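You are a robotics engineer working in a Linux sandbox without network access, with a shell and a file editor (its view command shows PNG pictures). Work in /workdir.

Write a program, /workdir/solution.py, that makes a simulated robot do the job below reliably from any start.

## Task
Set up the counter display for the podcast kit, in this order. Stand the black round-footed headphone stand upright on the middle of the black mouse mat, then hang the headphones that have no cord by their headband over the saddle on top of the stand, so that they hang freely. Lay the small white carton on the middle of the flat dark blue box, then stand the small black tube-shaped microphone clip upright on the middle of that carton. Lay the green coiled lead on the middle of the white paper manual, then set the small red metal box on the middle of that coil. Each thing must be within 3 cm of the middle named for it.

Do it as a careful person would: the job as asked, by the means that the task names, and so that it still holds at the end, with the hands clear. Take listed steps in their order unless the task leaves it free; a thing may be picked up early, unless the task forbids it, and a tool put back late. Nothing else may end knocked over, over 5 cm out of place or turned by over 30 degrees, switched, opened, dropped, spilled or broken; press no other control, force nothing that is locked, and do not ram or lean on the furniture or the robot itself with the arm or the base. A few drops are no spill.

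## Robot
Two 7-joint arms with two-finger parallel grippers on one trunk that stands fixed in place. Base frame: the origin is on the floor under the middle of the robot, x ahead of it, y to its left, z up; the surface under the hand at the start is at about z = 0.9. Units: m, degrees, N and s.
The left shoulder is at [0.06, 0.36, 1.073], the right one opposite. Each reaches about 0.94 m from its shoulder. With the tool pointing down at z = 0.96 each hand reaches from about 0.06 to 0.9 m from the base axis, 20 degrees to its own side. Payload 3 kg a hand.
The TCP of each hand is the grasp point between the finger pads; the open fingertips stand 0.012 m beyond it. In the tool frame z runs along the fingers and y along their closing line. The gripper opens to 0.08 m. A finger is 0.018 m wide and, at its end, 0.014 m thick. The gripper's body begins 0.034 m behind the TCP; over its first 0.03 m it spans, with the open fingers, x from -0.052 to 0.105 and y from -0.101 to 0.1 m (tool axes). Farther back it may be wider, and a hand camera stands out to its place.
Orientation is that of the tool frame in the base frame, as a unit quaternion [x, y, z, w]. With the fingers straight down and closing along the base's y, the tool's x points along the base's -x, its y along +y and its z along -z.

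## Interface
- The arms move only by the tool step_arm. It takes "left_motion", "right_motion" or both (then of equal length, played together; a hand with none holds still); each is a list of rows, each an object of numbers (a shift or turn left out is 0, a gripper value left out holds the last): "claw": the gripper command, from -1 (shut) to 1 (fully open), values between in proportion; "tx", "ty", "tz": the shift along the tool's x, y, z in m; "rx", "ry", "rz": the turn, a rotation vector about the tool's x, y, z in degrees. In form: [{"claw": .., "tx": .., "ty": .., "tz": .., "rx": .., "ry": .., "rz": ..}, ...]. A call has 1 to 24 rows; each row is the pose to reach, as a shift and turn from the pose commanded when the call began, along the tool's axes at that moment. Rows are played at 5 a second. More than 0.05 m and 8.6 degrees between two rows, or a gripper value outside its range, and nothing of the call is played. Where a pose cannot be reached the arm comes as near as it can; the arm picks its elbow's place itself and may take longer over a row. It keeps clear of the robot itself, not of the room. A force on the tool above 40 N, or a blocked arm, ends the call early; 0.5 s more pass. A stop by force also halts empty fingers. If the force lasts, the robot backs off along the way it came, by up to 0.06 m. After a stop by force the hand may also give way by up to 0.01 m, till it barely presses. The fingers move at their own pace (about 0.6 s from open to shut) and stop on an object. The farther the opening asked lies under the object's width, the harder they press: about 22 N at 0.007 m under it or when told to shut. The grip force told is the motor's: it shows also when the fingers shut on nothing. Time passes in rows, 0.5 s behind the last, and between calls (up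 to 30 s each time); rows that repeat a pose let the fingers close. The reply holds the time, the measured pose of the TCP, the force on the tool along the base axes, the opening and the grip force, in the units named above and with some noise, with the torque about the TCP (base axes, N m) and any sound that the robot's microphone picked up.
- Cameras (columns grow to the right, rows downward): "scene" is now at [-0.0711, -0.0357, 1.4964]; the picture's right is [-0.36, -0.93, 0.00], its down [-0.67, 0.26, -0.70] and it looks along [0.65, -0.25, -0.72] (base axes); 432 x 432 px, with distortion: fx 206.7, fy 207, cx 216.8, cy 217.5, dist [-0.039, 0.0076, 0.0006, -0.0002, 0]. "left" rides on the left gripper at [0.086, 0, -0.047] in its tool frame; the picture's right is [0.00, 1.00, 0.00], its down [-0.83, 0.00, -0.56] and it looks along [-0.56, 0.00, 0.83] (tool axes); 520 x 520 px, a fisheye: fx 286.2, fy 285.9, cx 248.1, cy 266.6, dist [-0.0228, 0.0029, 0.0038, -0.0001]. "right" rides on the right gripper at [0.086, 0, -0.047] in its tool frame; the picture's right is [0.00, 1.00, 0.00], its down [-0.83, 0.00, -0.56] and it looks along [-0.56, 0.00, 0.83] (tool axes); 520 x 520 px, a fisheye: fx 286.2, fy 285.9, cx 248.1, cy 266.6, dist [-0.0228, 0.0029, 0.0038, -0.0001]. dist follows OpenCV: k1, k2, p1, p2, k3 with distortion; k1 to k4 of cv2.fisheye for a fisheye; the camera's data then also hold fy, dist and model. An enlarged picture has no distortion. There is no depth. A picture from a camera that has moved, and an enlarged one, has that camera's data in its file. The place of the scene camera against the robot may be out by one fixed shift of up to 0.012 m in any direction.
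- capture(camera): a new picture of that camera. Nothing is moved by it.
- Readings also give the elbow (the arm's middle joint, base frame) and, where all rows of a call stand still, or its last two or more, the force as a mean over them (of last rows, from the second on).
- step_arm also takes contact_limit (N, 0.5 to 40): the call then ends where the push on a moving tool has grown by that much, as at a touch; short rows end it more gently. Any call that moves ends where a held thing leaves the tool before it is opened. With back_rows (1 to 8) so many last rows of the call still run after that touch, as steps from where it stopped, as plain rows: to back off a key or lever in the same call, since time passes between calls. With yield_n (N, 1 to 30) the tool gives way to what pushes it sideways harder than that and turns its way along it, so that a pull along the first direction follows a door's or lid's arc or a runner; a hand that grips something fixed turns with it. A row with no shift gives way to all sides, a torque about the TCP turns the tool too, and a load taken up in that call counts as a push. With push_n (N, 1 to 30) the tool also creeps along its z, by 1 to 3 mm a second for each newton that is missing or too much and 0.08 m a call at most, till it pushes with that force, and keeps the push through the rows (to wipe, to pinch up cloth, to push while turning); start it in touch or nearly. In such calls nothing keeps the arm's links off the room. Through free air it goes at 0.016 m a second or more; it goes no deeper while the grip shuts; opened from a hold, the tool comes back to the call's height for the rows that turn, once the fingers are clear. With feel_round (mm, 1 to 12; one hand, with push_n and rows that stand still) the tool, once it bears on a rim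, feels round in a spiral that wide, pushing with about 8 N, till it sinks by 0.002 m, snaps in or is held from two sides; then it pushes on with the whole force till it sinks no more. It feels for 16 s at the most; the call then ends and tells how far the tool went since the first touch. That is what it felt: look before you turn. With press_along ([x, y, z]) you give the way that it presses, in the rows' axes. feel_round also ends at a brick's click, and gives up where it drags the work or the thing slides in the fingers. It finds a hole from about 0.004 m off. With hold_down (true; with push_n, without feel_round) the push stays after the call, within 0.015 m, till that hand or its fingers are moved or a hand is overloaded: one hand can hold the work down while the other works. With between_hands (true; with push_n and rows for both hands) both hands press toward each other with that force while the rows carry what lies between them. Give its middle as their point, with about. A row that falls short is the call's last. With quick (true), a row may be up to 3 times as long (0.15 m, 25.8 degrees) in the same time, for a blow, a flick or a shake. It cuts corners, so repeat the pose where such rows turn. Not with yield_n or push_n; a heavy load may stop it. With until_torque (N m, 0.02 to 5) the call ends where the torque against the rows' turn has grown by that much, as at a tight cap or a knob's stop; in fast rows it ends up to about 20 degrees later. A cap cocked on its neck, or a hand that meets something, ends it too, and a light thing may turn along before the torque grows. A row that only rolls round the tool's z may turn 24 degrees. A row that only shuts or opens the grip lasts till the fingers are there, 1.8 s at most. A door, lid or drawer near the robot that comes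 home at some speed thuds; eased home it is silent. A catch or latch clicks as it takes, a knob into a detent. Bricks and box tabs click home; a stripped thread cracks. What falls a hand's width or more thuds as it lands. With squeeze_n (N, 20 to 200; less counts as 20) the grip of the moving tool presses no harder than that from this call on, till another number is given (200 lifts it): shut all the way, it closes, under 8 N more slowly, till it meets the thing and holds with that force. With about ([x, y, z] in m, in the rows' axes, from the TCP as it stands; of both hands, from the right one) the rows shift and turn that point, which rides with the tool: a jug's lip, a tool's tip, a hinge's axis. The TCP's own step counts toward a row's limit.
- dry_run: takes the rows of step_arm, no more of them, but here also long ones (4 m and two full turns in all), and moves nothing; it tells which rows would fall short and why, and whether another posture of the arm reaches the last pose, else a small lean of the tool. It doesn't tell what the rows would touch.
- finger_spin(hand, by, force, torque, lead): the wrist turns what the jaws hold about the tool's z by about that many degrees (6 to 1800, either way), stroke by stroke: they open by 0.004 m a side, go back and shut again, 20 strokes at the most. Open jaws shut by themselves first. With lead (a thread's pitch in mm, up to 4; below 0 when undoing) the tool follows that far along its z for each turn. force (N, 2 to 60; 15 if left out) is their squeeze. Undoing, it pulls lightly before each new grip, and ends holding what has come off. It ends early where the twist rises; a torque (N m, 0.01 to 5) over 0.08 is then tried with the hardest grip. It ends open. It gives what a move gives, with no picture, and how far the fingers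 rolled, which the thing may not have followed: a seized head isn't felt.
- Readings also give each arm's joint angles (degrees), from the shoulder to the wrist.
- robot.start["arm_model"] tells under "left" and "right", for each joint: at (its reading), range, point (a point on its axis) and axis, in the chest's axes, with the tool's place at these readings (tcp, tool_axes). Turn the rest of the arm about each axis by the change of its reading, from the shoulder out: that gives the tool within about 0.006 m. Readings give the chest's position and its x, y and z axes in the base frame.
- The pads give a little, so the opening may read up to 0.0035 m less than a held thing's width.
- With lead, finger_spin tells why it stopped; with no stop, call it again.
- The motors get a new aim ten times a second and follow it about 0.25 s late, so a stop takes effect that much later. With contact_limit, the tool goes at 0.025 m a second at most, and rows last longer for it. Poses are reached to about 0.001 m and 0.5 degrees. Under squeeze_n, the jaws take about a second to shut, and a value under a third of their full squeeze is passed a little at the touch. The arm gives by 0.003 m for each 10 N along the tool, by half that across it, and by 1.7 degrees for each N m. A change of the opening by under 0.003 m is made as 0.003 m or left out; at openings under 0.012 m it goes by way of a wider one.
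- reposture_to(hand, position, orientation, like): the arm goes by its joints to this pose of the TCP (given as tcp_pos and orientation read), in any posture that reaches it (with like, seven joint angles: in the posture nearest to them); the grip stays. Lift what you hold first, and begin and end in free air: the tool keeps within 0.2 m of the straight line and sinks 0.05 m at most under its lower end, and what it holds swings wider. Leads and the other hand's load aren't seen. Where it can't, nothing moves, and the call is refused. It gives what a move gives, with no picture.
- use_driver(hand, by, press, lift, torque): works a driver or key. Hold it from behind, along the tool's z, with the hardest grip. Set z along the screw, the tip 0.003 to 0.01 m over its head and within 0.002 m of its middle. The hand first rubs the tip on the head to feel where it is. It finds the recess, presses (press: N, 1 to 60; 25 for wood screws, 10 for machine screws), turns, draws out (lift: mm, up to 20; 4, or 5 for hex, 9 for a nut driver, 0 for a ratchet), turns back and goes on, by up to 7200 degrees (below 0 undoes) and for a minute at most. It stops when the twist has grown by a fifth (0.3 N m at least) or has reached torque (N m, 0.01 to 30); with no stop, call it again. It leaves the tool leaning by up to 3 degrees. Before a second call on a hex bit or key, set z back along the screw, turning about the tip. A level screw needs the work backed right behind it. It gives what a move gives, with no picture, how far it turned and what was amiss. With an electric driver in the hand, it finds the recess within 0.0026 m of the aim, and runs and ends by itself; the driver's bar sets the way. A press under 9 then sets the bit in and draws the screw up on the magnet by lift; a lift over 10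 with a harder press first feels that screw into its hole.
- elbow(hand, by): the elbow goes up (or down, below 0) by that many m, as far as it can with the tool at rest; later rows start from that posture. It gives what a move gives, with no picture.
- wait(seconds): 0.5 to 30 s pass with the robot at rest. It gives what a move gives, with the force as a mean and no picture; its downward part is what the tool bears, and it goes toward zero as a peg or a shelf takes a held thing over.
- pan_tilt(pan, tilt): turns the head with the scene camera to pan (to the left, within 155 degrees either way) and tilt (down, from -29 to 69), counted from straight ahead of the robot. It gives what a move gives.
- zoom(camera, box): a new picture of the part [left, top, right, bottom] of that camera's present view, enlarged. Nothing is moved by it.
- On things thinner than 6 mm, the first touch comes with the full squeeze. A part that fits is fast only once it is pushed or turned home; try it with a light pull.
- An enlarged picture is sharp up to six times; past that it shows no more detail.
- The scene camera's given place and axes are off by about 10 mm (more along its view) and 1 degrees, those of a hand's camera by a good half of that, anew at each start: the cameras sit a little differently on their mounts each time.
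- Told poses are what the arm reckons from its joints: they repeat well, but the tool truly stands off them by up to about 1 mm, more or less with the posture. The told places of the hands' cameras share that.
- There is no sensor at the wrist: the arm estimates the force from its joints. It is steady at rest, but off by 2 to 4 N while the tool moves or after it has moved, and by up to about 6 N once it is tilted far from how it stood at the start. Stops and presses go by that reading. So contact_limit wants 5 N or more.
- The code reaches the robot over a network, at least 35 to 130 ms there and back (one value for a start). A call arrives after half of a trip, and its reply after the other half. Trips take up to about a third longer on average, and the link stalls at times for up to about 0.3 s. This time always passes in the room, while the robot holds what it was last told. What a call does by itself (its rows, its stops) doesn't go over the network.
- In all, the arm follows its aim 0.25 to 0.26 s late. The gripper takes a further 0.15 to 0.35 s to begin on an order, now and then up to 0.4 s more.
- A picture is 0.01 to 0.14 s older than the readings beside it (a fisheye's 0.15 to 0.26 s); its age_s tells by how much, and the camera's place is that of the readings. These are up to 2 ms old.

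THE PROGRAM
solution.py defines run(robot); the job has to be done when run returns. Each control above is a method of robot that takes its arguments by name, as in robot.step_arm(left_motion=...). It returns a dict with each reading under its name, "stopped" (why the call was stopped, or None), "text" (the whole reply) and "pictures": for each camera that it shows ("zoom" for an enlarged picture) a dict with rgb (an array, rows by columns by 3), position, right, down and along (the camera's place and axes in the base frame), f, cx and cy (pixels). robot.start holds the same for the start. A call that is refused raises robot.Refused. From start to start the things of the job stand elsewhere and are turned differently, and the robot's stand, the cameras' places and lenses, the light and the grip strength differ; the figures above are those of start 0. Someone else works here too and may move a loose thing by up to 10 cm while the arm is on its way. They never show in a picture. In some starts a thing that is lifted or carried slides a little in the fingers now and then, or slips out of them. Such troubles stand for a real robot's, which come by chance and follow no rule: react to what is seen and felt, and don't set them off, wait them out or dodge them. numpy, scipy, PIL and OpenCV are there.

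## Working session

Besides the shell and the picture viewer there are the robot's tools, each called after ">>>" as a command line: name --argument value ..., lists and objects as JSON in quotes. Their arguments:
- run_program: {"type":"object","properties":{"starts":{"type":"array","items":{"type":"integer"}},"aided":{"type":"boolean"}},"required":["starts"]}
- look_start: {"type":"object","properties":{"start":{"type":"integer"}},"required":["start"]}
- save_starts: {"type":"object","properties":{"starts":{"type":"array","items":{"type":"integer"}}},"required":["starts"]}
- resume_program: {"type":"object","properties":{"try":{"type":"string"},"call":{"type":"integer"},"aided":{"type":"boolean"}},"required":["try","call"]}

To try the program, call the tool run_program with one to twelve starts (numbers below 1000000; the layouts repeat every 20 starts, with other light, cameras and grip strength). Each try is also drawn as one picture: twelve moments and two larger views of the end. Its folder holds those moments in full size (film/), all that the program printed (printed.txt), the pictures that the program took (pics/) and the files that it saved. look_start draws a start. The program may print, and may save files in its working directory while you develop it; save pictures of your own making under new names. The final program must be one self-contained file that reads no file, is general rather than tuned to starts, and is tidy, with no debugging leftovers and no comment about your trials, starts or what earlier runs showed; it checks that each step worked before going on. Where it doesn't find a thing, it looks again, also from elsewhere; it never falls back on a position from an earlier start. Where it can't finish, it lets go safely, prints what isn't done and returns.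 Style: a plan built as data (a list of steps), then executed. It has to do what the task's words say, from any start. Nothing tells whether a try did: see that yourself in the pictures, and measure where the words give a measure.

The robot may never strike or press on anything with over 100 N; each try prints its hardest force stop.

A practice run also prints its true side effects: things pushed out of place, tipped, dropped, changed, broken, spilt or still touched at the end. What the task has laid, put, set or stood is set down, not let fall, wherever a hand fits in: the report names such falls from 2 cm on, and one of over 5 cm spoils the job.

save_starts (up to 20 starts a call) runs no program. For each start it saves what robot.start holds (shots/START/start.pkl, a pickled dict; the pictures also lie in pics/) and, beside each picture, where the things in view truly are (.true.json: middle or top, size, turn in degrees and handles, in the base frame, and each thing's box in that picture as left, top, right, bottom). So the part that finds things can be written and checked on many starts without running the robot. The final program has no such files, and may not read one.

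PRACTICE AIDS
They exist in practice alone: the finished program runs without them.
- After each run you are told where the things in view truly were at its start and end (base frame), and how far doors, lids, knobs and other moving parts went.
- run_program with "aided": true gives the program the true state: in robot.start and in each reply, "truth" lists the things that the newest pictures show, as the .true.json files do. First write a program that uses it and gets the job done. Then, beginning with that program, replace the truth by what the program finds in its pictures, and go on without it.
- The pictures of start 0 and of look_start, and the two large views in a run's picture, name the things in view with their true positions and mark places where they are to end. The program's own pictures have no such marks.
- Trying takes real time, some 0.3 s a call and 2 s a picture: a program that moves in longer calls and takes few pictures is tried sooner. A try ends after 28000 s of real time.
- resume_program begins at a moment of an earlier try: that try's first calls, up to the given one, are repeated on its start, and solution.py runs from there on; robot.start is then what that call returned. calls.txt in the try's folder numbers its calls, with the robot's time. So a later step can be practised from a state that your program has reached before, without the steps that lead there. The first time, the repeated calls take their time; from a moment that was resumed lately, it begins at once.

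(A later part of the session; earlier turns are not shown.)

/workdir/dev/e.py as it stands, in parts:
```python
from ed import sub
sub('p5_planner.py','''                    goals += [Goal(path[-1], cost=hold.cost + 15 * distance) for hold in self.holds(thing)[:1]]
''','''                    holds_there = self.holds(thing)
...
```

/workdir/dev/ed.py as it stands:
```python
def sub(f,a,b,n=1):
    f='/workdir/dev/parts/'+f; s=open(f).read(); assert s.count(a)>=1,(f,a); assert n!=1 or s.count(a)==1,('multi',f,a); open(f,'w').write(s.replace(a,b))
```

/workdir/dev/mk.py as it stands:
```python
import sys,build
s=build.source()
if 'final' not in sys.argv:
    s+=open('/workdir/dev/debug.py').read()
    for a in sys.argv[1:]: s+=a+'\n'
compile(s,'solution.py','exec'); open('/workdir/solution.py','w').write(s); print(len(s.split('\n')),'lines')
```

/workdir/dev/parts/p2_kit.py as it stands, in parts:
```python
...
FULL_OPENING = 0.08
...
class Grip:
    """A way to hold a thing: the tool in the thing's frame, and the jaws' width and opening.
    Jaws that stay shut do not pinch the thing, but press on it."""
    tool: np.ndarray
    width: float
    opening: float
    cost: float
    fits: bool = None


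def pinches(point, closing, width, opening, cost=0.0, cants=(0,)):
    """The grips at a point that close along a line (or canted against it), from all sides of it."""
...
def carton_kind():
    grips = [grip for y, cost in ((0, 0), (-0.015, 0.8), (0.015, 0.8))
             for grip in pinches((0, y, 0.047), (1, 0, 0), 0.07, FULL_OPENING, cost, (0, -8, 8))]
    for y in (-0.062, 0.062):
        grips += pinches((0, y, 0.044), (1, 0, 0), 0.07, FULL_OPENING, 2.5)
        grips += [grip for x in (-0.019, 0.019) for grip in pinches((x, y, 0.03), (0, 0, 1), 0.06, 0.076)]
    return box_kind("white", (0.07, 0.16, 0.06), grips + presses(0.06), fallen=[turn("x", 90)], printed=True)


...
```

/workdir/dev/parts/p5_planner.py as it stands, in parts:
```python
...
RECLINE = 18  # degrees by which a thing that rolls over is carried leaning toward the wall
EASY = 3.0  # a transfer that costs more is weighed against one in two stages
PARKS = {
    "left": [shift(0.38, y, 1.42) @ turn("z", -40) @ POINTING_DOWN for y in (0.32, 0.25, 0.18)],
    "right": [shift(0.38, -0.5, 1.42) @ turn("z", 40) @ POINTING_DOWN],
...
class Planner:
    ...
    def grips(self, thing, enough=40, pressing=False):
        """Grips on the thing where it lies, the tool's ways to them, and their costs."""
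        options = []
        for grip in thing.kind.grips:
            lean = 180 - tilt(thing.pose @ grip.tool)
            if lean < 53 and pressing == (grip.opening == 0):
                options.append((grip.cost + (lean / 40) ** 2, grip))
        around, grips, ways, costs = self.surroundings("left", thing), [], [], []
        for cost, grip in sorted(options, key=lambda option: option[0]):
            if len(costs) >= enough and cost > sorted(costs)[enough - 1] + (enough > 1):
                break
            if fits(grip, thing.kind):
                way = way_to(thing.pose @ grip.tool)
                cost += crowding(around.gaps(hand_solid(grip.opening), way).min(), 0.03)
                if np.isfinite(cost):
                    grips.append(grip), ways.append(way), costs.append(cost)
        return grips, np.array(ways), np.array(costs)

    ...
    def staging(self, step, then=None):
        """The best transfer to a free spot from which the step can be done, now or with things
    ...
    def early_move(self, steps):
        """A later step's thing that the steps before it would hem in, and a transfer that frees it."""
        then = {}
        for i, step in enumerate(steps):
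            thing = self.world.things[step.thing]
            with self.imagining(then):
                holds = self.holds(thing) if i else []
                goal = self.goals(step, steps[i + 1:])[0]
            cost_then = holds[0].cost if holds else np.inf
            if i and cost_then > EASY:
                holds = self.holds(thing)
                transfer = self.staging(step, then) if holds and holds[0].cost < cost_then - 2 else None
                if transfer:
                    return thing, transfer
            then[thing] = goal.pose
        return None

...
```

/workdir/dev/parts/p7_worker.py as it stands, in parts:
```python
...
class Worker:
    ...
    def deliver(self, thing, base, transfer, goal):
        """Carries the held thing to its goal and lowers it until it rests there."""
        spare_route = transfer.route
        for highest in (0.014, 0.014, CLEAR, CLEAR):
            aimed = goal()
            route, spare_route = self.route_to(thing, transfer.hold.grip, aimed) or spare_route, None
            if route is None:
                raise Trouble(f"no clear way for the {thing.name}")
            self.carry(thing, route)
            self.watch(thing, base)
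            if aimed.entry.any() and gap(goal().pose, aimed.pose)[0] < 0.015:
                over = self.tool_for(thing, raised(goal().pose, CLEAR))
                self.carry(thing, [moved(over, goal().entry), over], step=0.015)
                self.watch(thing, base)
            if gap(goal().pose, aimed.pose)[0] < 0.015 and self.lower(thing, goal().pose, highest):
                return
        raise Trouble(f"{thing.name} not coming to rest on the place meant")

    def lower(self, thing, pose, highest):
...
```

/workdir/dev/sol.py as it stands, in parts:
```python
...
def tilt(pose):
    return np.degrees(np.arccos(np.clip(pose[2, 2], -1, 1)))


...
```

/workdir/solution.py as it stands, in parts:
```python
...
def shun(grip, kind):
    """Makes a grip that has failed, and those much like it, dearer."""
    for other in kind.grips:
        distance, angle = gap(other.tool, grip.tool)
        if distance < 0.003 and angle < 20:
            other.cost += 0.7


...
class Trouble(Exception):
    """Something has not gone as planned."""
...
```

```bash
cd /workdir/runs; for r in 014_start5 022_start45 024_start56 026_start65 038_start1025 020_start32 029_start71 029_start77; do echo == $r; grep -A22 "CHOOSE carton" $r/log.txt | grep "CHOOSE\|held\|lowered\|PRINT\|g [1-9][0-9]" | cut -c1-170 | head -14; done; for f in */log.txt; do grep -A14 "CHOOSE carton" $f | grep -o " g [1-9][0-9][0-9.]*" | head -1; done | sort | awk '{printf "%s ",$2}'
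```

```text
== 014_start5
[ 97.2 #43] CHOOSE carton -> blue box right cost 2.9/5.6 lean 16 h 8 6.9s
[115.3 #51] step_arm r rows 2 [ 0.533 -0.116  0.949] w 0.0714 g 32.2 F [-0.3, -1.0, 1.6] 
[120.2 #52] step_arm r rows 20 [ 0.66  -0.334  1.018] w 0.0704 g 32.7 F [-0.6, 1.1, -2.6] 
[120.2 #53]   held carton q 0.82 n 40 moved 0 mm 0 at [ 0.662 -0.349  1.   ] y9 t0 ERR 1 2 2 a1 (tilt 3)
[121.6 #54] step_arm r rows 2 [ 0.659 -0.333  1.012] w 0.0704 g 32.6 F [-0.8, 0.8, -2.8] 
[123.9 #55] step_arm r rows 14 guard [ 0.66  -0.332  1.002] w 0.0704 g 33.5 F [-1.5, 0.7, -1.4] stopped in row 9 (right hand): the force on the tool changed by as much as
[123.9 #55]   lowered True dz 3.6
== 022_start45
[102.2 #48] CHOOSE carton -> blue box right cost 3.0/6.0 lean 16 h 8 6.1s
[120.5 #56] step_arm r rows 2 [ 0.535 -0.117  0.949] w 0.0722 g 23.4 F [0.2, 0.5, 0.6] 
[122.4 #57] step_arm r rows 18 [ 0.56  -0.159  1.015] w 0.0221 g 0.1 F [0.7, 0.6, -1.1] stopped in row 6 (right hand): the held thing left the tool; the commanded pose is
[124.0 #58] wait r [ 0.56  -0.159  1.016] w 0.0 g 12.3 F [0.4, 0.6, -1.1] 
[126.2 #59] step_arm r rows 8 [ 0.567 -0.145  1.138] w 0.0 g 12.2 F [0.6, 0.3, -1.9] 
[126.2 #59] PRINT lay the carton on the blue box: carton slipped in the fingers
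[128.6 #60] reposture_to r dq 1 [ 0.38 -0.5   1.42] w 0.0 g 12.1 F [0.9, 0.8, -0.2] 
[128.6 #63] CHOOSE carton -> blue box right cost 3.3/6.4 lean 16 h 7 5.2s
[138.7 #64] reposture_to r dq 3 [ 0.541 -0.106  1.07 ] w 0.0 g 12.1 F [0.2, 0.4, -0.1] 
[146.4 #71] step_arm r rows 2 [ 0.531 -0.116  0.949] w 0.0724 g 23.5 F [0.6, -0.5, 1.7] 
[150.7 #72] step_arm r rows 18 [ 0.665 -0.334  1.019] w 0.0707 g 23.7 F [-0.6, 0.8, -3.6] 
[150.7 #73]   held carton q 0.73 n 40 moved 0 mm 0 at [ 0.668 -0.349  1.002] y10 t0 ERR 2 1 5 a1 (tilt 3)
[151.9 #74] step_arm r rows 2 [ 0.663 -0.334  1.014] w 0.0707 g 23.2 F [0.4, -0.3, -2.0] 
[154.2 #75] step_arm r rows 15 guard [ 0.662 -0.334  1.004] w 0.0707 g 23.2 F [0.5, -0.1, -0.6] stopped in row 8 (right hand): the force on the tool changed by as much as
== 024_start56
[105.2 #50] CHOOSE carton -> blue box right cost 0.0/2.8 lean 0 h 7 6.9s
[120.5 #55] PRINT lay the carton on the blue box: carton not where it was
[122.8 #59] CHOOSE carton -> blue box right cost 2.6/5.9 lean 15 h 13 7.9s
[142.1 #67] step_arm r rows 2 [ 0.565 -0.079  0.948] w 0.0688 g 33.0 F [-0.2, -1.7, 1.7] 
[147.6 #68] step_arm r rows 24 [ 0.764 -0.233  1.02 ] w 0.0688 g 33.3 F [1.1, -0.8, -0.5] 
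[148.4 #69] step_arm r rows 1 [ 0.764 -0.232  1.02 ] w 0.0688 g 32.8 F [0.9, -1.4, -3.1] 
[148.4 #70]   held carton q 0.89 n 40 moved 0 mm 0 at [ 0.764 -0.247  1.001] y2 t0 ERR -1 2 -1 a0 (tilt 0)
[149.7 #71] step_arm r rows 2 [ 0.764 -0.232  1.014] w 0.0688 g 32.3 F [0.2, 0.9, -2.2] 
[152.7 #72] step_arm r rows 15 guard [ 0.764 -0.232  0.998] w 0.0688 g 32.9 F [-1.0, 0.4, 0.2] stopped in row 12 (right hand): the force on the tool changed by as much as
[152.7 #72]   lowered True dz 0.3
== 026_start65
[121.2 #63] CHOOSE carton -> blue box right cost 2.9/5.9 lean 14 h 7 3.8s
[135.1 #71] step_arm r rows 2 [ 0.532 -0.071  0.945] w 0.0688 g 30.9 F [-0.3, -0.1, 1.1] 
[140.2 #72] step_arm r rows 22 [ 0.65  -0.285  1.016] w 0.0688 g 30.9 F [0.3, -0.6, -3.2] 
[140.2 #73]   held carton q 0.79 n 24 moved 0 mm 0 at [ 0.661 -0.347  1.003] y9 t0 ERR 0 -1 2 a0 (tilt 0)
[141.3 #74] step_arm r rows 2 [ 0.65  -0.285  1.01 ] w 0.0688 g 30.7 F [-1.0, -0.6, -3.2] 
[143.9 #75] step_arm r rows 14 guard [ 0.65  -0.285  0.995] w 0.0688 g 31.2 F [-0.6, 0.6, -2.5] stopped in row 11 (right hand): the force on the tool changed by as much a
[143.9 #75]   lowered True dz 2.2
== 038_start1025
[ 92.0 #48] CHOOSE carton -> blue box right cost 2.9/5.8 lean 15 h 8 4.0s
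[102.6 #53] PRINT lay the carton on the blue box: carton not where it was
[105.2 #57] CHOOSE carton -> counter right cost 0.4/3.6 lean 14 h -1 5.0s
[114.9 #59] PRINT lay the carton on the blue box: carton not where it was
[118.2 #63] CHOOSE carton -> counter right cost 0.5/3.6 lean 14 h -1 5.1s
[129.9 #66] step_arm r rows 4 [ 0.537 -0.198  1.032] w 0.0 g 19.2 F [-0.5, -0.4, -0.9] 
[131.1 #68] step_arm r rows 2 [ 0.532 -0.198  1.02 ] w 0.0 g 20.1 F [-0.5, -0.6, -0.5] 
[133.5 #69] step_arm r rows 9 guard [ 0.521 -0.199  0.978] w 0.0 g 19.9 F [0.1, 0.2, -0.2] 
[135.3 #71] step_arm r rows 8 guard [ 0.522 -0.198  0.974] w 0.0 g 19.4 F [-0.5, -0.7, -0.2] stopped in row 5 (right hand): the force on the tool changed by as much as wa
[142.2 #77] CHOOSE carton -> counter right cost 0.4/3.3 lean 14 h -1 12.9s
[160.6 #79] PRINT lay the carton on the blue box: carton not where it was
[164.0 #83] CHOOSE carton -> counter right cost 0.4/3.3 lean 14 h -1 5.9s
[191.5 #97] CHOOSE carton -> blue box right cost 2.1/5.1 lean 16 h 10 4.4s
[207.2 #105] step_arm r rows 2 [ 0.567 -0.124  0.947] w 0.0718 g 24.5 F [-0.5, 0.3, -0.6] 
== 020_start32
[165.2 #98] CHOOSE carton -> blue box right cost 1.2/2.0 lean 15 h 3 1.5s
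[175.0 #103] PRINT lay the carton on the blue box: carton not where it was
[178.4 #107] CHOOSE carton -> counter left cost 5.7/10.5 lean 16 h 10 13.4s
[202.4 #115] step_arm l rows 2 [0.819 0.066 0.949] w 0.0716 g 37.2 F [0.8, -0.8, -0.1] 
[204.3 #116] step_arm l rows 24 [0.817 0.064 1.049] w 0.0605 g 0.0 F [-0.3, 0.9, -0.4] stopped in row 6 (left hand): the held thing left the tool; the commanded pose is n
[208.7 #118] step_arm l rows 8 [0.807 0.078 1.171] w 0.0 g 25.7 F [0.9, -1.2, -0.8] 
[208.7 #118] PRINT lay the carton on the blue box: carton slipped in the fingers
[211.7 #119] reposture_to l dq 1 [0.38 0.32 1.42] w 0.0 g 25.6 F [2.1, 0.4, -0.5] 
[211.7 #122] CHOOSE carton -> counter left cost 5.0/9.3 lean 16 h 10 16.9s
[232.3 #123] reposture_to l dq 3 [0.809 0.076 1.07 ] w 0.0 g 26.1 F [-0.1, -1.0, 0.6] 
[239.1 #129] PRINT lay the carton on the blue box: the fingers met something on their way to the carton
[242.0 #133] PRINT lay the carton on the blue box: no way to move the carton
[242.0 #136] PRINT lay the carton on the blue box: no way to move the carton
== 029_start71
[ 79.8 #47] CHOOSE carton -> blue box left cost 2.7/4.0 lean 14 h 3 3.5s
[ 92.9 #55] step_arm l rows 2 [0.71  0.229 0.945] w 0.0689 g 34.0 F [-0.8, -0.4, 1.0] 
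[ 97.5 #56] step_arm l rows 20 [ 0.732 -0.084  1.016] w 0.0686 g 34.5 F [-0.5, -2.1, -2.9] 
[ 97.5 #57]   held carton q 0.84 n 26 moved 0 mm 0 at [ 0.779 -0.125  1.002] y49 t0 ERR 1 -2 1 a0 (tilt 1)
[ 98.6 #58] step_arm l rows 2 [ 0.733 -0.086  1.01 ] w 0.0686 g 34.4 F [-0.6, -2.4, -4.4] 
[101.2 #59] step_arm l rows 15 guard [ 0.733 -0.086  0.995] w 0.0686 g 34.0 F [1.8, -1.6, -1.9] stopped in row 10 (left hand): the force on the tool changed by as much as
[101.2 #59]   lowered True dz 0.7
== 029_start77
[ 81.3 #47] CHOOSE carton -> blue box left cost 4.6/5.8 lean 30 h 7 6.1s
[ 97.9 #55] step_arm l rows 2 [0.642 0.09  0.945] w 0.0687 g 37.9 F [-1.4, -2.4, -1.2] 
[102.0 #56] step_arm l rows 17 [0.774 0.088 1.017] w 0.0687 g 37.8 F [-0.6, -2.1, -4.4] 
[102.0 #57]   held carton q 0.84 n 26 moved 0 mm 0 at [0.823 0.051 1.002] y53 t0 ERR 0 -1 0 a0 (tilt 0)
[103.2 #58] step_arm l rows 2 [0.772 0.09  1.01 ] w 0.0687 g 38.0 F [-0.1, -1.7, -4.5] 
[105.8 #59] step_arm l rows 14 guard [0.773 0.089 0.995] w 0.0687 g 37.9 F [-0.5, -3.0, -2.0] stopped in row 10 (left hand): the force on the tool changed by as much as w
[105.8 #59]   lowered True dz 0.7
15.5 16.3 19.2 20.2 20.8 21.6 21.7 21.9 22.4 22.7 23.4 23.8 23.8 24.3 24.7 24.7 24.8 25.2 25.7 25.7 25.7 25.8 26.5 27.1 27.2 28.0 28.0 28.5 28.6 29.1 29.1 29.2 29.3 29.5 29.8 30.3 30.8 30.9 31.2 31.3 31.5 31.5 32.0 32.2 33.0 33.1 33.9 34.0 35.5 35.7 36.0 36.0 36.0 36.0 36.1 36.4 36.7 36.8 37.2 37.2 37.9 38.0 38.5 40.3 41.0 41.7 41.8 41.9 42.0 42.1 42.1 42.7 43.2 43.4 43.4 44.1 44.5 45.1 
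```

```bash
cd /workdir/runs; sed -n 106,160p 038_start1025/log.txt | cut -c1-260; grep -H -A16 "PRACTICE DRAG" */log.txt | grep "DRAG\|step_arm\|LOCATE" | cut -c1-200 | head -50
```

```text
[118.2 #63] CHOOSE carton -> counter right cost 0.5/3.6 lean 14 h -1 5.1s
[128.3 #64] reposture_to r dq 9 [ 0.536 -0.198  1.101] w 0.0798 g 0.0 F [0.4, -0.6, -0.9] 
[128.3 #65] capture right frame 29
[128.3 #65]   follow carton  q 0.59 n 116 moved 0 mm 0 at [ 0.522 -0.198  0.93 ] y0 t0 ERR 0 0 0 a0 (tilt 0)
[129.9 #66] step_arm r rows 4 [ 0.537 -0.198  1.032] w 0.0 g 19.2 F [-0.5, -0.4, -0.9] 
[129.9 #67] capture right frame 30
[129.9 #67]   follow carton  q 0.70 n 116 moved 1 mm 0 at [ 0.521 -0.199  0.93 ] y1 t0 ERR -1 -1 0 a0 (tilt 0)
[131.1 #68] step_arm r rows 2 [ 0.532 -0.198  1.02 ] w 0.0 g 20.1 F [-0.5, -0.6, -0.5] 
[133.5 #69] step_arm r rows 9 guard [ 0.521 -0.199  0.978] w 0.0 g 19.9 F [0.1, 0.2, -0.2] 
[133.5 #70] capture right frame 31
[133.5 #70]   follow carton  q 0.79 n 88 moved 1 mm 1 at [ 0.521 -0.199  0.931] y1 t0 ERR -1 -1 1 a1 (tilt 0)
[135.3 #71] step_arm r rows 8 guard [ 0.522 -0.198  0.974] w 0.0 g 19.4 F [-0.5, -0.7, -0.2] stopped in row 5 (right hand): the force on the tool changed by as much as was asked; the commanded pose now lies on the row's line, as far along as the tool got
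[136.8 #72] step_arm r rows 19 [ 0.522 -0.197  0.974] w 0.0099 g 0.1 F [-0.9, -0.8, 2.0] stopped in row 5 (right hand): the force on the tool passed its limit at 40 N (the readings are from after the stop); the commanded pose is now the measured one
[139.0 #73] step_arm r rows 8 [ 0.536 -0.197  1.096] w 0.0 g 0.0 F [0.5, -0.3, -0.6] 
[142.2 #74] reposture_to r dq 1 [ 0.38  -0.501  1.421] w 0.0 g 0.0 F [0.5, -0.2, -1.3] 
[142.2 #75] capture left frame 32
[142.2 #76] capture right frame 33
[142.2 #77] capture scene frame 34
[142.2 #77]   seek carton 0.25 q 0.94 n 228 at [ 0.523 -0.196  0.93 ] y0 t0 ERR 0 1 0 a0 (tilt 0) 1.2s
[142.2 #77]   LOCATE carton  q 0.94 v 3 at [ 0.523 -0.196  0.93 ] y0 t0 ERR 0 1 0 a0 (tilt 0) 1.3s
[142.2 #77] REVIEWED 2 0 inf inf inf inf 2.1s
[142.2 #77] CHOOSE carton -> counter right cost 0.4/3.3 lean 14 h -1 12.9s
[160.6 #78] reposture_to r dq 9 [ 0.538 -0.195  1.101] w 0.0 g 0.1 F [0.1, -0.2, -0.8] 
[160.6 #79] capture right frame 35
[160.6 #79]   follow carton LOST q 0.59 n 116 moved 0 mm 0 at [ 0.523 -0.197  0.93 ] y0 t0 ERR 0 0 0 a0 (tilt 0)
[160.6 #79] PRINT lay the carton on the blue box: carton not where it was
[164.0 #80] reposture_to r dq 2 [ 0.379 -0.5    1.42 ] w 0.0 g 0.1 F [-0.8, -0.9, -1.2] 
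[164.0 #81] capture left frame 36
[164.0 #82] capture right frame 37
[164.0 #83] capture scene frame 38
[164.0 #83]   seek carton 0.25 q 0.95 n 232 at [ 0.523 -0.196  0.93 ] y0 t0 ERR 0 1 0 a0 (tilt 0) 1.1s
[164.0 #83]   LOCATE carton  q 0.95 v 3 at [ 0.523 -0.196  0.93 ] y0 t0 ERR 0 1 0 a0 (tilt 0) 1.2s
[164.0 #83] REVIEWED 2 1 inf inf inf inf 1.7s
[164.0 #83] CHOOSE carton -> counter right cost 0.4/3.3 lean 14 h -1 5.9s
[175.0 #84] reposture_to r dq 9 [ 0.538 -0.196  1.101] w 0.0 g 0.2 F [0.2, -0.1, -1.0] 
[175.0 #85] capture right frame 39
[175.0 #85]   follow carton  q 0.60 n 116 moved 0 mm 0 at [ 0.523 -0.196  0.93 ] y0 t0 ERR 0 1 0 a0 (tilt 0)
[176.6 #86] step_arm r rows 4 [ 0.538 -0.196  1.031] w 0.0 g 0.1 F [0.6, -0.8, -0.3] 
[176.6 #87] capture right frame 40
[176.6 #87]   follow carton  q 0.73 n 116 moved 2 mm 0 at [ 0.522 -0.198  0.93 ] y1 t0 ERR -1 -1 0 a0 (tilt 0)
[177.7 #88] step_arm r rows 2 [ 0.532 -0.198  1.02 ] w 0.0 g 0.0 F [-0.6, 0.1, 0.7] 
[180.1 #89] step_arm r rows 9 guard [ 0.522 -0.197  0.978] w 0.0 g 0.0 F [-0.4, 0.6, -0.8] 
[180.1 #90] capture right frame 41
[180.1 #90]   follow carton  q 0.81 n 104 moved 0 mm 0 at [ 0.522 -0.198  0.93 ] y1 t0 ERR -1 -1 0 a0 (tilt 0)
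[181.9 #91] step_arm r rows 8 guard [ 0.523 -0.197  0.974] w 0.0 g 0.1 F [0.6, 0.7, 0.5] stopped in row 5 (right hand): the force on the tool changed by as much as was asked; the commanded pose now lies on the row's line, as far along as the tool got
[186.3 #92] step_arm r rows 19 [ 0.568 -0.12   0.974] w 0.0004 g 0.5 F [-2.7, -4.6, 13.0] 
[188.5 #93] step_arm r rows 8 [ 0.581 -0.118  1.091] w 0.0 g 0.0 F [0.1, 0.3, -0.5] 
[191.5 #94] reposture_to r dq 1 [ 0.38  -0.501  1.42 ] w 0.0 g 0.1 F [0.0, 0.0, -0.5] 
[191.5 #95] capture left frame 42
[191.5 #96] capture right frame 43
[191.5 #97] capture scene frame 44
[191.5 #97]   seek carton 0.25 q 0.95 n 288 at [ 0.567 -0.124  0.93 ] y3 t0 ERR 0 0 0 a1 (tilt 0) 0.8s
[191.5 #97]   LOCATE carton  q 0.94 v 3 at [ 0.567 -0.123  0.931] y1 t0 ERR 0 1 1 a0 (tilt 0) 0.8s
[191.5 #97] REVIEWED 2 0 inf inf inf inf 1.4s
[191.5 #97] CHOOSE carton -> blue box right cost 2.1/5.1 lean 16 h 10 4.4s
023_start32/log.txt:[ 10.1 #9] PRACTICE DRAG carton left [-0.026  0.015  0.   ] lean 0
023_start32/log.txt-[ 41.5 #12] step_arm l rows 4 [0.732 0.075 1.035] w 0.0 g 28.5 F [-0.1, 0.3, 1.8] 
023_start32/log.txt-[ 42.6 #14] step_arm l rows 2 [0.733 0.074 1.022] w 0.0 g 28.6 F [-0.2, 0.0, 0.0] 
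023_start32/log.txt-[ 44.9 #15] step_arm l rows 9 guard [0.733 0.074 0.979] w 0.0 g 28.6 F [1.0, -0.1, 0.6] 
023_start32/log.txt-[ 46.9 #17] step_arm l rows 8 guard [0.733 0.074 0.972] w 0.0 g 28.6 F [0.6, 0.3, 1.1] stopped in row 7 (left hand): the force on the tool changed by as much as was asked; the comm
023_start32/log.txt-[ 49.1 #18] step_arm l rows 8 [0.711 0.088 0.972] w 0.0 g 28.4 F [3.3, -2.0, 9.0] 
023_start32/log.txt-[ 51.4 #19] step_arm l rows 9 [0.709 0.09  1.097] w 0.0 g 28.9 F [0.1, -0.8, -1.8] 
023_start32/log.txt:[ 80.5 #41] PRACTICE DRAG red box right [0.03 0.   0.  ] lean 0
023_start32/log.txt-[ 96.7 #44] step_arm r rows 4 [ 0.71  -0.423  0.997] w 0.0 g 28.6 F [0.3, 1.1, 1.9] 
023_start32/log.txt-[ 97.8 #46] step_arm r rows 2 [ 0.709 -0.423  0.985] w 0.0 g 28.9 F [1.3, 0.7, 1.5] 
023_start32/log.txt-[100.2 #47] step_arm r rows 9 guard [ 0.709 -0.425  0.942] w 0.0 g 28.1 F [0.8, 1.1, 1.8] 
023_start32/log.txt-[102.2 #49] step_arm r rows 8 guard [ 0.709 -0.425  0.936] w 0.0 g 29.1 F [0.4, 0.5, 1.3] stopped in row 7 (right hand): the force on the tool changed by as much as was asked; the 
023_start32/log.txt-[104.3 #50] step_arm r rows 8 [ 0.738 -0.423  0.936] w 0.0 g 28.2 F [-3.9, -0.2, 10.0] 
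023_start32/log.txt-[106.7 #51] step_arm r rows 9 [ 0.738 -0.422  1.062] w 0.0 g 29.0 F [-0.5, 0.2, -0.2] 
023_start43/log.txt:[ 10.3 #9] PRACTICE DRAG carton left [0.   0.03 0.  ] lean 14
023_start43/log.txt-[ 43.1 #12] step_arm l rows 4 [0.806 0.124 1.032] w 0.0 g 27.7 F [0.8, -0.1, 0.0] 
023_start43/log.txt-[ 44.2 #14] step_arm l rows 2 [0.808 0.123 1.019] w 0.0 g 27.3 F [0.1, -0.6, 1.3] 
023_start43/log.txt-[ 46.6 #15] step_arm l rows 9 guard [0.816 0.115 0.979] w 0.0 g 27.8 F [0.1, -1.3, 0.6] 
023_start43/log.txt-[ 48.5 #17] step_arm l rows 6 [0.806 0.125 1.102] w 0.0 g 28.2 F [-0.6, -0.6, 0.8] 
023_start43/log.txt:[ 84.3 #39] PRACTICE DRAG red box right [ 0.045 -0.078  0.   ] lean 0
023_start43/log.txt-[ 96.5 #42] step_arm r rows 4 [ 0.664 -0.284  0.998] w 0.0 g 26.7 F [3.3, 0.7, -0.1] 
023_start43/log.txt-[ 97.7 #44] step_arm r rows 2 [ 0.664 -0.284  0.985] w 0.0 g 26.5 F [2.8, 1.0, -1.5] 
023_start43/log.txt-[100.1 #45] step_arm r rows 9 guard [ 0.664 -0.284  0.942] w 0.0 g 26.8 F [1.7, 1.7, -0.1] 
023_start43/log.txt-[102.1 #47] step_arm r rows 8 guard [ 0.664 -0.284  0.936] w 0.0 g 26.7 F [3.6, -0.3, -0.1] stopped in row 7 (right hand): the force on the tool changed by as much as was asked; th
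023_start43/log.txt-[106.3 #48] step_arm r rows 18 [ 0.709 -0.358  0.936] w 0.0 g 26.9 F [-1.3, 5.5, 10.5] 
023_start43/log.txt-[108.7 #49] step_arm r rows 9 [ 0.71 -0.36  1.06] w 0.0 g 26.6 F [3.9, 1.0, -2.0] 
```

```bash
cd /workdir/dev; python - <<'E'
from ed import sub
sub('p2_kit.py','''    Jaws that stay shut do not pinch the thing, but press on it."""
    tool: np.ndarray
    width: float
    opening: float
    cost: float
    fits: bool = None
''','''    Jaws that stay shut do not pinch the thing, but press on it. A grip for righting serves only
    to take a thing that has fallen over: one that rests as it should would swing down in it."""
    tool: np.ndarray
    width: float
    opening: float
    cost: float
    for_righting: bool = False
    fits: bool = None
''')
sub('p2_kit.py','''        grips += pinches((0, y, 0.044), (1, 0, 0), 0.07, FULL_OPENING, 2.5)
        grips += [grip for x in (-0.019, 0.019) for grip in pinches((x, y, 0.03), (0, 0, 1), 0.06, 0.076)]
''','''        by_end = pinches((0, y, 0.044), (1, 0, 0), 0.07, FULL_OPENING, 2.5)
        by_end += [grip for x in (-0.019, 0.019) for grip in pinches((x, y, 0.03), (0, 0, 1), 0.06, 0.076)]
        grips += [replace(grip, for_righting=True) for grip in by_end]
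''')
sub('p5_planner.py','''        options = []
        for grip in thing.kind.grips:
            lean = 180 - tilt(thing.pose @ grip.tool)
            if lean < 53 and pressing == (grip.opening == 0):
''','''        options, fallen = [], tilt(thing.pose) > 45
        for grip in thing.kind.grips:
            lean = 180 - tilt(thing.pose @ grip.tool)
            if lean < 53 and pressing == (grip.opening == 0) and (fallen or not grip.for_righting):
''')
sub('p5_planner.py','''            if i and cost_then > EASY:
                holds = self.holds(thing)
                transfer = self.staging(step, then) if holds and holds[0].cost < cost_then - 2 else None
''','''            if i and cost_then > GAIN:
                holds = self.holds(thing)
                transfer = self.staging(step, then) if holds and holds[0].cost < cost_then - GAIN else None
''')
sub('p5_planner.py','''EASY = 3.0  # a transfer that costs more is weighed against one in two stages
''','''EASY = 3.0  # a transfer that costs more is weighed against one in two stages
GAIN = 2.0  # a thing is moved aside before its turn if taking it then would cost this much more
''')
E
(python t_plan.py 0 1 2 3 4 5 6 7 8 9 > /tmp/pa.txt & python t_plan.py 10 11 12 13 14 15 16 17 18 19 > /tmp/pb.txt; wait); cat /tmp/pa.txt /tmp/pb.txt | sed 's/ [0-9]*+[0-9]*s//g; s/y-\?[0-9] //g'; cat t_move.py t_move2.py
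```

```text
0  | stan r 0.0/1.0 l0 h3 | head r 0.0/1.0 l0 h2R | cart r 0.0/0.7 l0 h3 | clip r 0.1/1.3 l0 h3 | coil y62 r 0.0/0.4 l0 h5 | red  r 0.0/0.9 l0 h3
1  | stan l 0.0/0.3 l0 h3 | head r 0.0/0.7 l0 h3R | cart l 0.0/1.3 l0 h3 | clip l 0.2/1.2 l14 h3 | coil y-62 r 0.3/0.6 l0 h3 | red  r 0.4/1.3 l0 h3
2  | stan l 0.0/0.4 l0 h3 | head r 0.0/0.8 l0 h2R | cart r 0.0/3.7 l0 h3 | clip r 0.0/3.5 l0 h3 | coil y-62 r 0.3/0.5 l0 h3 | red  r 5.8/6.9 l10 h7
3  | stan l 0.0/1.1 l0 h3 | head r 0.0/0.9 l0 h3R | cart y15 l 1.1/7.0 l14 h3 | clip r 0.1/5.3 l14 h3 | coil y-62 r 0.3/0.5 l0 h3 | red  r 4.7/5.8 l31 h3
4  | stan l 0.0/0.6 l0 h3 | head r 0.0/0.8 l0 h2R | cart l 0.0/0.9 l0 h3 | clip l 0.0/0.6 l0 h3 | coil y-62 r 0.4/1.0 l14 h3 | red  r 0.2/1.7 l14 h3
5  | stan EARLY carton r 0.0/0.8 l0 h3 l 0.0/0.8 l0 h3 | head r 0.2/1.3 l14 h2R | cart r 0.0/2.3 l0 h3 | clip r 0.2/2.5 l14 h3 | coil y62 r 0.3/1.1 l0 h5 | red  r 0.0/0.7 l0 h3
6  | stan l 0.0/0.6 l0 h3 | head r 0.1/0.7 l0 h2R | cart r 0.0/2.3 l0 h7 | clip r 0.1/2.1 l14 h3 | coil y-62 r 0.3/0.5 l0 h3 | red  r 1.4/2.2 l14 h3
7  | stan r 0.0/0.6 l0 h3 | head r 0.0/0.7 l0 h3R | cart r 0.0/2.3 l0 h3 | clip r 0.1/3.4 l0 h13 | coil y62 r 0.0/0.2 l0 h3 | red  r 1.5/2.6 l30 h3
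8  | stan l 0.0/1.0 l0 h3 | head r 0.0/1.2 l0 h3R | cart r 0.0/1.5 l0 h5 | clip RELAY(3.3) l 0.1/1.2 l14 h3 r 0.1/1.4 l14 h3 | coil y62 r 0.0/0.2 l0 h3 | red  r 0.7/1.7 l14 h3
9  | stan l 0.0/0.5 l0 h3 | head r 0.0/0.8 l0 h2R | cart r 0.3/1.1 l0 h3 | clip r 0.1/0.6 l0 h3 | coil y62 r 0.0/0.2 l0 h3 | red  r 0.1/1.1 l14 h3
10  | stan l 0.0/1.1 l0 h3 | head r 0.0/0.9 l0 h3R | cart l 0.2/1.5 l14 h3 | clip r 0.6/1.4 l30 h3 | coil y62 r 0.0/0.2 l0 h3 | red  r 0.0/0.8 l0 h3
11  | stan l 0.0/0.9 l0 h7 | head l 0.0/0.5 l0 h3R | cart RELAY(inf) l 0.0/2.2 l0 h13 r 0.2/1.7 l14 h3 | clip r 0.1/3.2 l14 h17 | coil y62 r 0.0/0.2 l0 h3 | red  r 0.8/1.7 l0 h3
12  | stan l 0.0/0.9 l0 h3 | head r 0.0/1.1 l0 h2R | cart y-15 r 1.3/2.2 l14 h5 | clip RELAY(3.3) l 0.0/1.0 l0 h3 r 0.2/0.8 l14 h3 | coil y62 r 0.0/0.3 l0 h3 | red  r 0.0/1.0 l0 h3
13  | stan l 0.0/0.7 l0 h3 | head r 0.0/0.7 l0 h2R | cart l 0.0/1.0 l0 h3 | clip l 0.3/1.1 l14 h3 | coil y62 r 0.0/0.4 l0 h3 | red  r 0.1/1.1 l0 h3
14  | stan l 0.0/0.5 l0 h3 | head r 0.0/0.8 l0 h2R | cart RELAY(4.9) l 0.1/3.2 l0 h10 r 0.0/1.4 l0 h10 | clip r 0.1/0.7 l14 h3 | coil y62 r 0.0/0.2 l0 h3 | red  r 0.0/0.9 l0 h3
15  | stan l 0.0/0.7 l0 h3 | head l 0.0/0.7 l0 h3R | cart y-15 r 1.1/1.7 l14 h3 | clip l 0.6/2.4 l30 h3 | coil y62 r 0.0/0.2 l0 h3 | red  r 0.1/1.2 l0 h3
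16  | stan l 0.0/0.9 l0 h3 | head r 0.0/0.8 l0 h2R | cart r 0.0/1.3 l0 h5 | clip r 0.8/1.9 l30 h3 | coil y-62 r 0.3/0.8 l0 h5 | red  r 0.0/0.9 l0 h3
17  | stan EARLY carton y-15 l 0.9/2.8 l0 h7 l 0.0/0.5 l0 h3 | head r 0.1/0.8 l0 h2R | cart l 0.1/0.8 l14 h3 | clip r 0.6/1.3 l30 h3 | coil y62 r 0.0/0.2 l0 h3 | red  r 0.0/0.8 l0 h3
18  | stan r 0.0/0.7 l0 h3 | head r 0.0/0.9 l0 h2R | cart r 0.6/1.7 l14 h7 | clip r 0.0/0.5 l0 h3 | coil y62 r 1.0/1.3 l0 h5 | red  r 0.0/1.0 l0 h3
19  | stan r 0.0/0.5 l0 h3 | head r 0.0/1.0 l0 h2R | cart r 0.0/0.9 l0 h7 | clip r 0.1/0.6 l0 h3 | coil y62 r 0.0/0.2 l0 h3 | red  r 0.0/0.9 l0 h3
# offline: thing moved by 5-10 cm just before its step; are there holds?
from t_plan import *
rng=np.random.default_rng(int(sys.argv[1])); bad={}; N=8
for i in map(int,sys.argv[2:]):
    W=world_of(i); P=Planner(W,Figure(load(i)))
    for k,st in enumerate(PLAN):
        th=W.things[st.thing]; p0=th.pose
        for _ in range(N):
            for _ in range(100):
                a=rng.uniform(0,2*np.pi); th.pose=moved(p0,rng.uniform(.05,.1)*np.array([np.cos(a),np.sin(a),0]))@turn('z',rng.normal(0,5))
                if carry(th.pose,th.kind.solid.corners)[:,0].min()>W.front and P.surroundings('left',th).gaps(th.kind.solid,raised(th.pose,.001)[None])[0]>0.005: break
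            H=P.holds(th)
            if not H:
                g=len(P.grips(th)[0]); near=min(W.others(th),key=lambda o:th.kind.solid.gaps_to(o.kind.solid,(inverse(o.pose)@th.pose)[None],.1)[0]+(o.kind.height<FLAT))
                bad.setdefault(st.thing,[]).append('%d:w%.2f %s%s'%(i,W.back-th.pose[0,3],near.name[:4],' reach' if g else ''))
        th.pose=p0; th.pose=P.goals(st,PLAN[k+1:])[0].pose
for n,b in bad.items(): print(n,len(b),'of',N*len(sys.argv[2:]),b)
# offline: thing moved by 5-10 cm just before its step; no holds -> slide?
from t_plan import *
rng=np.random.default_rng(int(sys.argv[1])); N=12
for i in map(int,sys.argv[2:]):
    W=world_of(i); P=Planner(W,Figure(load(i)))
    for k,st in enumerate(PLAN):
        th=W.things[st.thing]; p0=th.pose; shown=0
        for _ in range(N if st.thing in('carton','red box') else 0):
            for _ in range(100):
                a=rng.uniform(0,2*np.pi); th.pose=moved(p0,rng.uniform(.05,.1)*np.array([np.cos(a),np.sin(a),0]))@turn('z',rng.normal(0,5))
                if carry(th.pose,th.kind.solid.corners)[:,0].min()>W.front and P.surroundings('left',th).gaps(th.kind.solid,raised(th.pose,.001)[None])[0]>0.005: break
            if shown<3 and not P.holds(th):
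                t0=time.time(); s=P.slide(th); shown+=1
                print(i,th.name,'w%.3f'%(W.back-th.pose[0,3]),'NONE' if s is None else '%s %.1f/%.1f lean %d way %s'%(s.hold.hand,s.hold.cost,s.cost,180-tilt(s.hold.tool),np.round((s.goal.pose-th.pose)[:2,3],3)),'%.1fs'%(time.time()-t0),flush=True)
        th.pose=p0; th.pose=P.goals(st,PLAN[k+1:])[0].pose
```

```bash
cd /workdir/dev; sed -i "s/in('carton','red box')/in('carton',)/; s/N=12/N=16/; s/shown<3/shown<5/" t_move2.py; (timeout 550 python t_move2.py 1 0 1 2 3 4 6 7 8 9 > /tmp/pa.txt & timeout 550 python t_move2.py 1 10 11 12 13 14 15 16 18 19 > /tmp/pb.txt; wait); cat /tmp/pa.txt /tmp/pb.txt
```

```text
0 carton w0.388 right 0.1/1.2 lean 14 way [0.052 0.03 ] 3.0s
1 carton w0.076 left 0.1/1.0 lean 14 way [-0.06  0.  ] 1.4s
1 carton w0.075 left 0.1/1.0 lean 14 way [-0.052 -0.03 ] 1.4s
1 carton w0.095 left 0.1/0.6 lean 14 way [-0.03  0.  ] 1.7s
1 carton w0.073 left 0.1/1.0 lean 14 way [-0.052 -0.03 ] 1.4s
3 carton w0.067 left 0.6/3.1 lean 30 way [-0.06  0.  ] 1.1s
3 carton w0.092 left 0.6/2.1 lean 30 way [-0.078  0.045] 1.4s
3 carton w0.090 left 0.6/2.0 lean 30 way [-0.078  0.045] 1.5s
3 carton w0.084 left 0.6/2.1 lean 30 way [-0.078  0.045] 1.5s
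9 carton w0.400 left 0.0/1.2 lean 0 way [ 0.   -0.06] 1.4s
14 carton w0.098 left 0.2/1.1 lean 14 way [-0.026  0.015] 1.7s
14 carton w0.059 left 0.6/2.2 lean 30 way [-0.078  0.045] 1.2s
14 carton w0.098 left 0.1/0.9 lean 14 way [-0.026  0.015] 1.8s
14 carton w0.086 left 0.1/1.0 lean 14 way [-0.052  0.03 ] 1.8s
14 carton w0.083 left 0.2/1.2 lean 14 way [-0.052  0.03 ] 1.6s
16 carton w0.376 right 0.1/1.2 lean 14 way [0.052 0.03 ] 4.8s
18 carton w0.067 right 1.2/2.9 lean 30 way [-0.078  0.045] 1.1s
18 carton w0.066 right 0.8/2.7 lean 30 way [-0.052 -0.03 ] 1.3s
18 carton w0.046 right 0.8/2.9 lean 30 way [-0.078  0.045] 1.0s
18 carton w0.068 right 0.7/2.2 lean 14 way [-0.06  0.  ] 2.0s
18 carton w0.073 right 0.7/3.1 lean 30 way [-0.078  0.045] 1.3s
```

```bash
cd /workdir/dev; python mk.py
```

```text
2300 lines
```

>>> run_program --starts '[1025,45]'

```text
start 1025: the program ran to its end; ended at 330 s after 190 calls; force stops 0; side effects: none; picture: runs/041_start1025/film.png
truly, at the start (base frame, m): headphone stand middle [0.334, 0.101, 1.011], turned 106.0 degrees; mouse mat middle [0.372, -0.178, 0.901], turned 85.0 degrees; spare headphones middle [0.302, -0.413, 1.004], turned 118.0 degrees; headphone stand saddle top [0.334, 0.101, 1.121], turned 106.0 degrees; microphone carton middle [0.534, -0.133, 0.93], turned 0.0 degrees; adapter box middle [0.662, -0.348, 0.925], turned 10.0 degrees; microphone clip middle [0.36, 0.308, 0.935], turned -167.0 degrees; coiled lead middle [0.687, -0.653, 0.915], turned -81.0 degrees; manual middle [0.392, -0.692, 0.907], turned -69.0 degrees; direct box middle [0.566, -0.603, 0.912], turned -97.0 degrees
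truly, at the end (base frame, m): headphone stand middle [0.371, -0.177, 1.014], turned 25.0 degrees; mouse mat middle [0.372, -0.178, 0.901], turned 85.0 degrees; spare headphones middle [0.371, -0.178, 1.032], turned -155.0 degrees; headphone stand saddle top [0.371, -0.178, 1.124], turned 25.0 degrees; microphone carton middle [0.663, -0.348, 0.98], turned 10.0 degrees; adapter box middle [0.662, -0.348, 0.925], turned 10.0 degrees; microphone clip middle [0.662, -0.35, 1.045], turned 39.0 degrees; coiled lead middle [0.394, -0.691, 0.926], turned -99.0 degrees; manual middle [0.391, -0.692, 0.907], turned -69.0 degrees; direct box middle [0.407, -0.695, 0.953], turned -76.0 degrees
truly, parts that move: rear case latch turns from 0 (shut) to 80 (open) degrees: -0 at the start, -0 to -0 on the way, -0 at the end; channel four bass knob turns from 0 (shut) to 270 (open) degrees: 70 at the start, 70 to 70 on the way, 70 at the end; channel four level knob turns from 0 (shut) to 270 (open) degrees: 110 at the start, 110 to 110 on the way, 110 at the end; channel four treble knob turns from 0 (shut) to 270 (open) degrees: 135 at the start, 135 to 135 on the way, 135 at the end; channel four input slides from 0 (shut) to 0 (open) mm: -0 at the start, -0 to -0 on the way, -0 at the end; channel three bass knob turns from 0 (shut) to 270 (open) degrees: 110 at the start, 110 to 110 on the way, 110 at the end; channel three level knob turns from 0 (shut) to 270 (open) degrees: 160 at the start, 160 to 160 on the way, 160 at the end; channel three input slides from 0 (shut) to 0 (open) mm: -0 at the start, -0 to -0 on the way, -0 at the end
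stand the microphone clip on the carton: clip slipped in the fingers
set the red box on the coil: red box slipped in the fingers

start 45: the program ran to its end; ended at 235 s after 139 calls; force stops 0; side effects: none; picture: runs/041_start45/film.png
truly, at the start (base frame, m): headphone stand middle [0.334, 0.101, 1.011], turned 106.0 degrees; mouse mat middle [0.372, -0.178, 0.901], turned 85.0 degrees; spare headphones middle [0.302, -0.413, 1.004], turned 118.0 degrees; headphone stand saddle top [0.334, 0.101, 1.121], turned 106.0 degrees; microphone carton middle [0.534, -0.133, 0.93], turned 0.0 degrees; adapter box middle [0.662, -0.348, 0.925], turned 10.0 degrees; microphone clip middle [0.36, 0.308, 0.935], turned -167.0 degrees; coiled lead middle [0.687, -0.653, 0.915], turned -81.0 degrees; manual middle [0.392, -0.692, 0.907], turned -69.0 degrees; direct box middle [0.566, -0.603, 0.912], turned -97.0 degrees
truly, at the end (base frame, m): headphone stand middle [0.371, -0.178, 1.014], turned 25.0 degrees; mouse mat middle [0.372, -0.178, 0.901], turned 85.0 degrees; spare headphones middle [0.372, -0.18, 1.032], turned -154.0 degrees; headphone stand saddle top [0.371, -0.179, 1.124], turned 25.0 degrees; microphone carton middle [0.663, -0.349, 0.98], turned 10.0 degrees; adapter box middle [0.662, -0.348, 0.925], turned 10.0 degrees; microphone clip middle [0.663, -0.351, 1.045], turned -179.0 degrees; coiled lead middle [0.395, -0.692, 0.927], turned -99.0 degrees; manual middle [0.392, -0.692, 0.907], turned -69.0 degrees; direct box middle [0.408, -0.695, 0.953], turned -75.0 degrees
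truly, parts that move: rear case latch turns from 0 (shut) to 80 (open) degrees: -0 at the start, -0 to -0 on the way, -0 at the end; channel four bass knob turns from 0 (shut) to 270 (open) degrees: 70 at the start, 70 to 70 on the way, 70 at the end; channel four level knob turns from 0 (shut) to 270 (open) degrees: 110 at the start, 110 to 110 on the way, 110 at the end; channel four treble knob turns from 0 (shut) to 270 (open) degrees: 135 at the start, 135 to 135 on the way, 135 at the end; channel four input slides from 0 (shut) to 0 (open) mm: -0 at the start, -0 to -0 on the way, -0 at the end; channel three bass knob turns from 0 (shut) to 270 (open) degrees: 110 at the start, 110 to 110 on the way, 110 at the end; channel three level knob turns from 0 (shut) to 270 (open) degrees: 160 at the start, 160 to 160 on the way, 160 at the end; channel three input slides from 0 (shut) to 0 (open) mm: -0 at the start, -0 to -0 on the way, -0 at the end
```

```bash
cd /workdir/dev; python - <<'E'
from ed import sub
sub('p7_worker.py','''                return
        raise Trouble(f"{thing.name} not coming to rest''','''                return
        shun(transfer.hold.grip, thing.kind)
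        raise Trouble(f"{thing.name} not coming to rest''')
E
python mk.py final; cp ../solution.py final_v5.py; awk 'length>110' ../solution.py; grep -n "open(\|pickle\|truth" ../solution.py; md5sum ../solution.py
```

```text
2187 lines
a3d777f8cca1c0c8c458e7dc38a75727  ../solution.py
```

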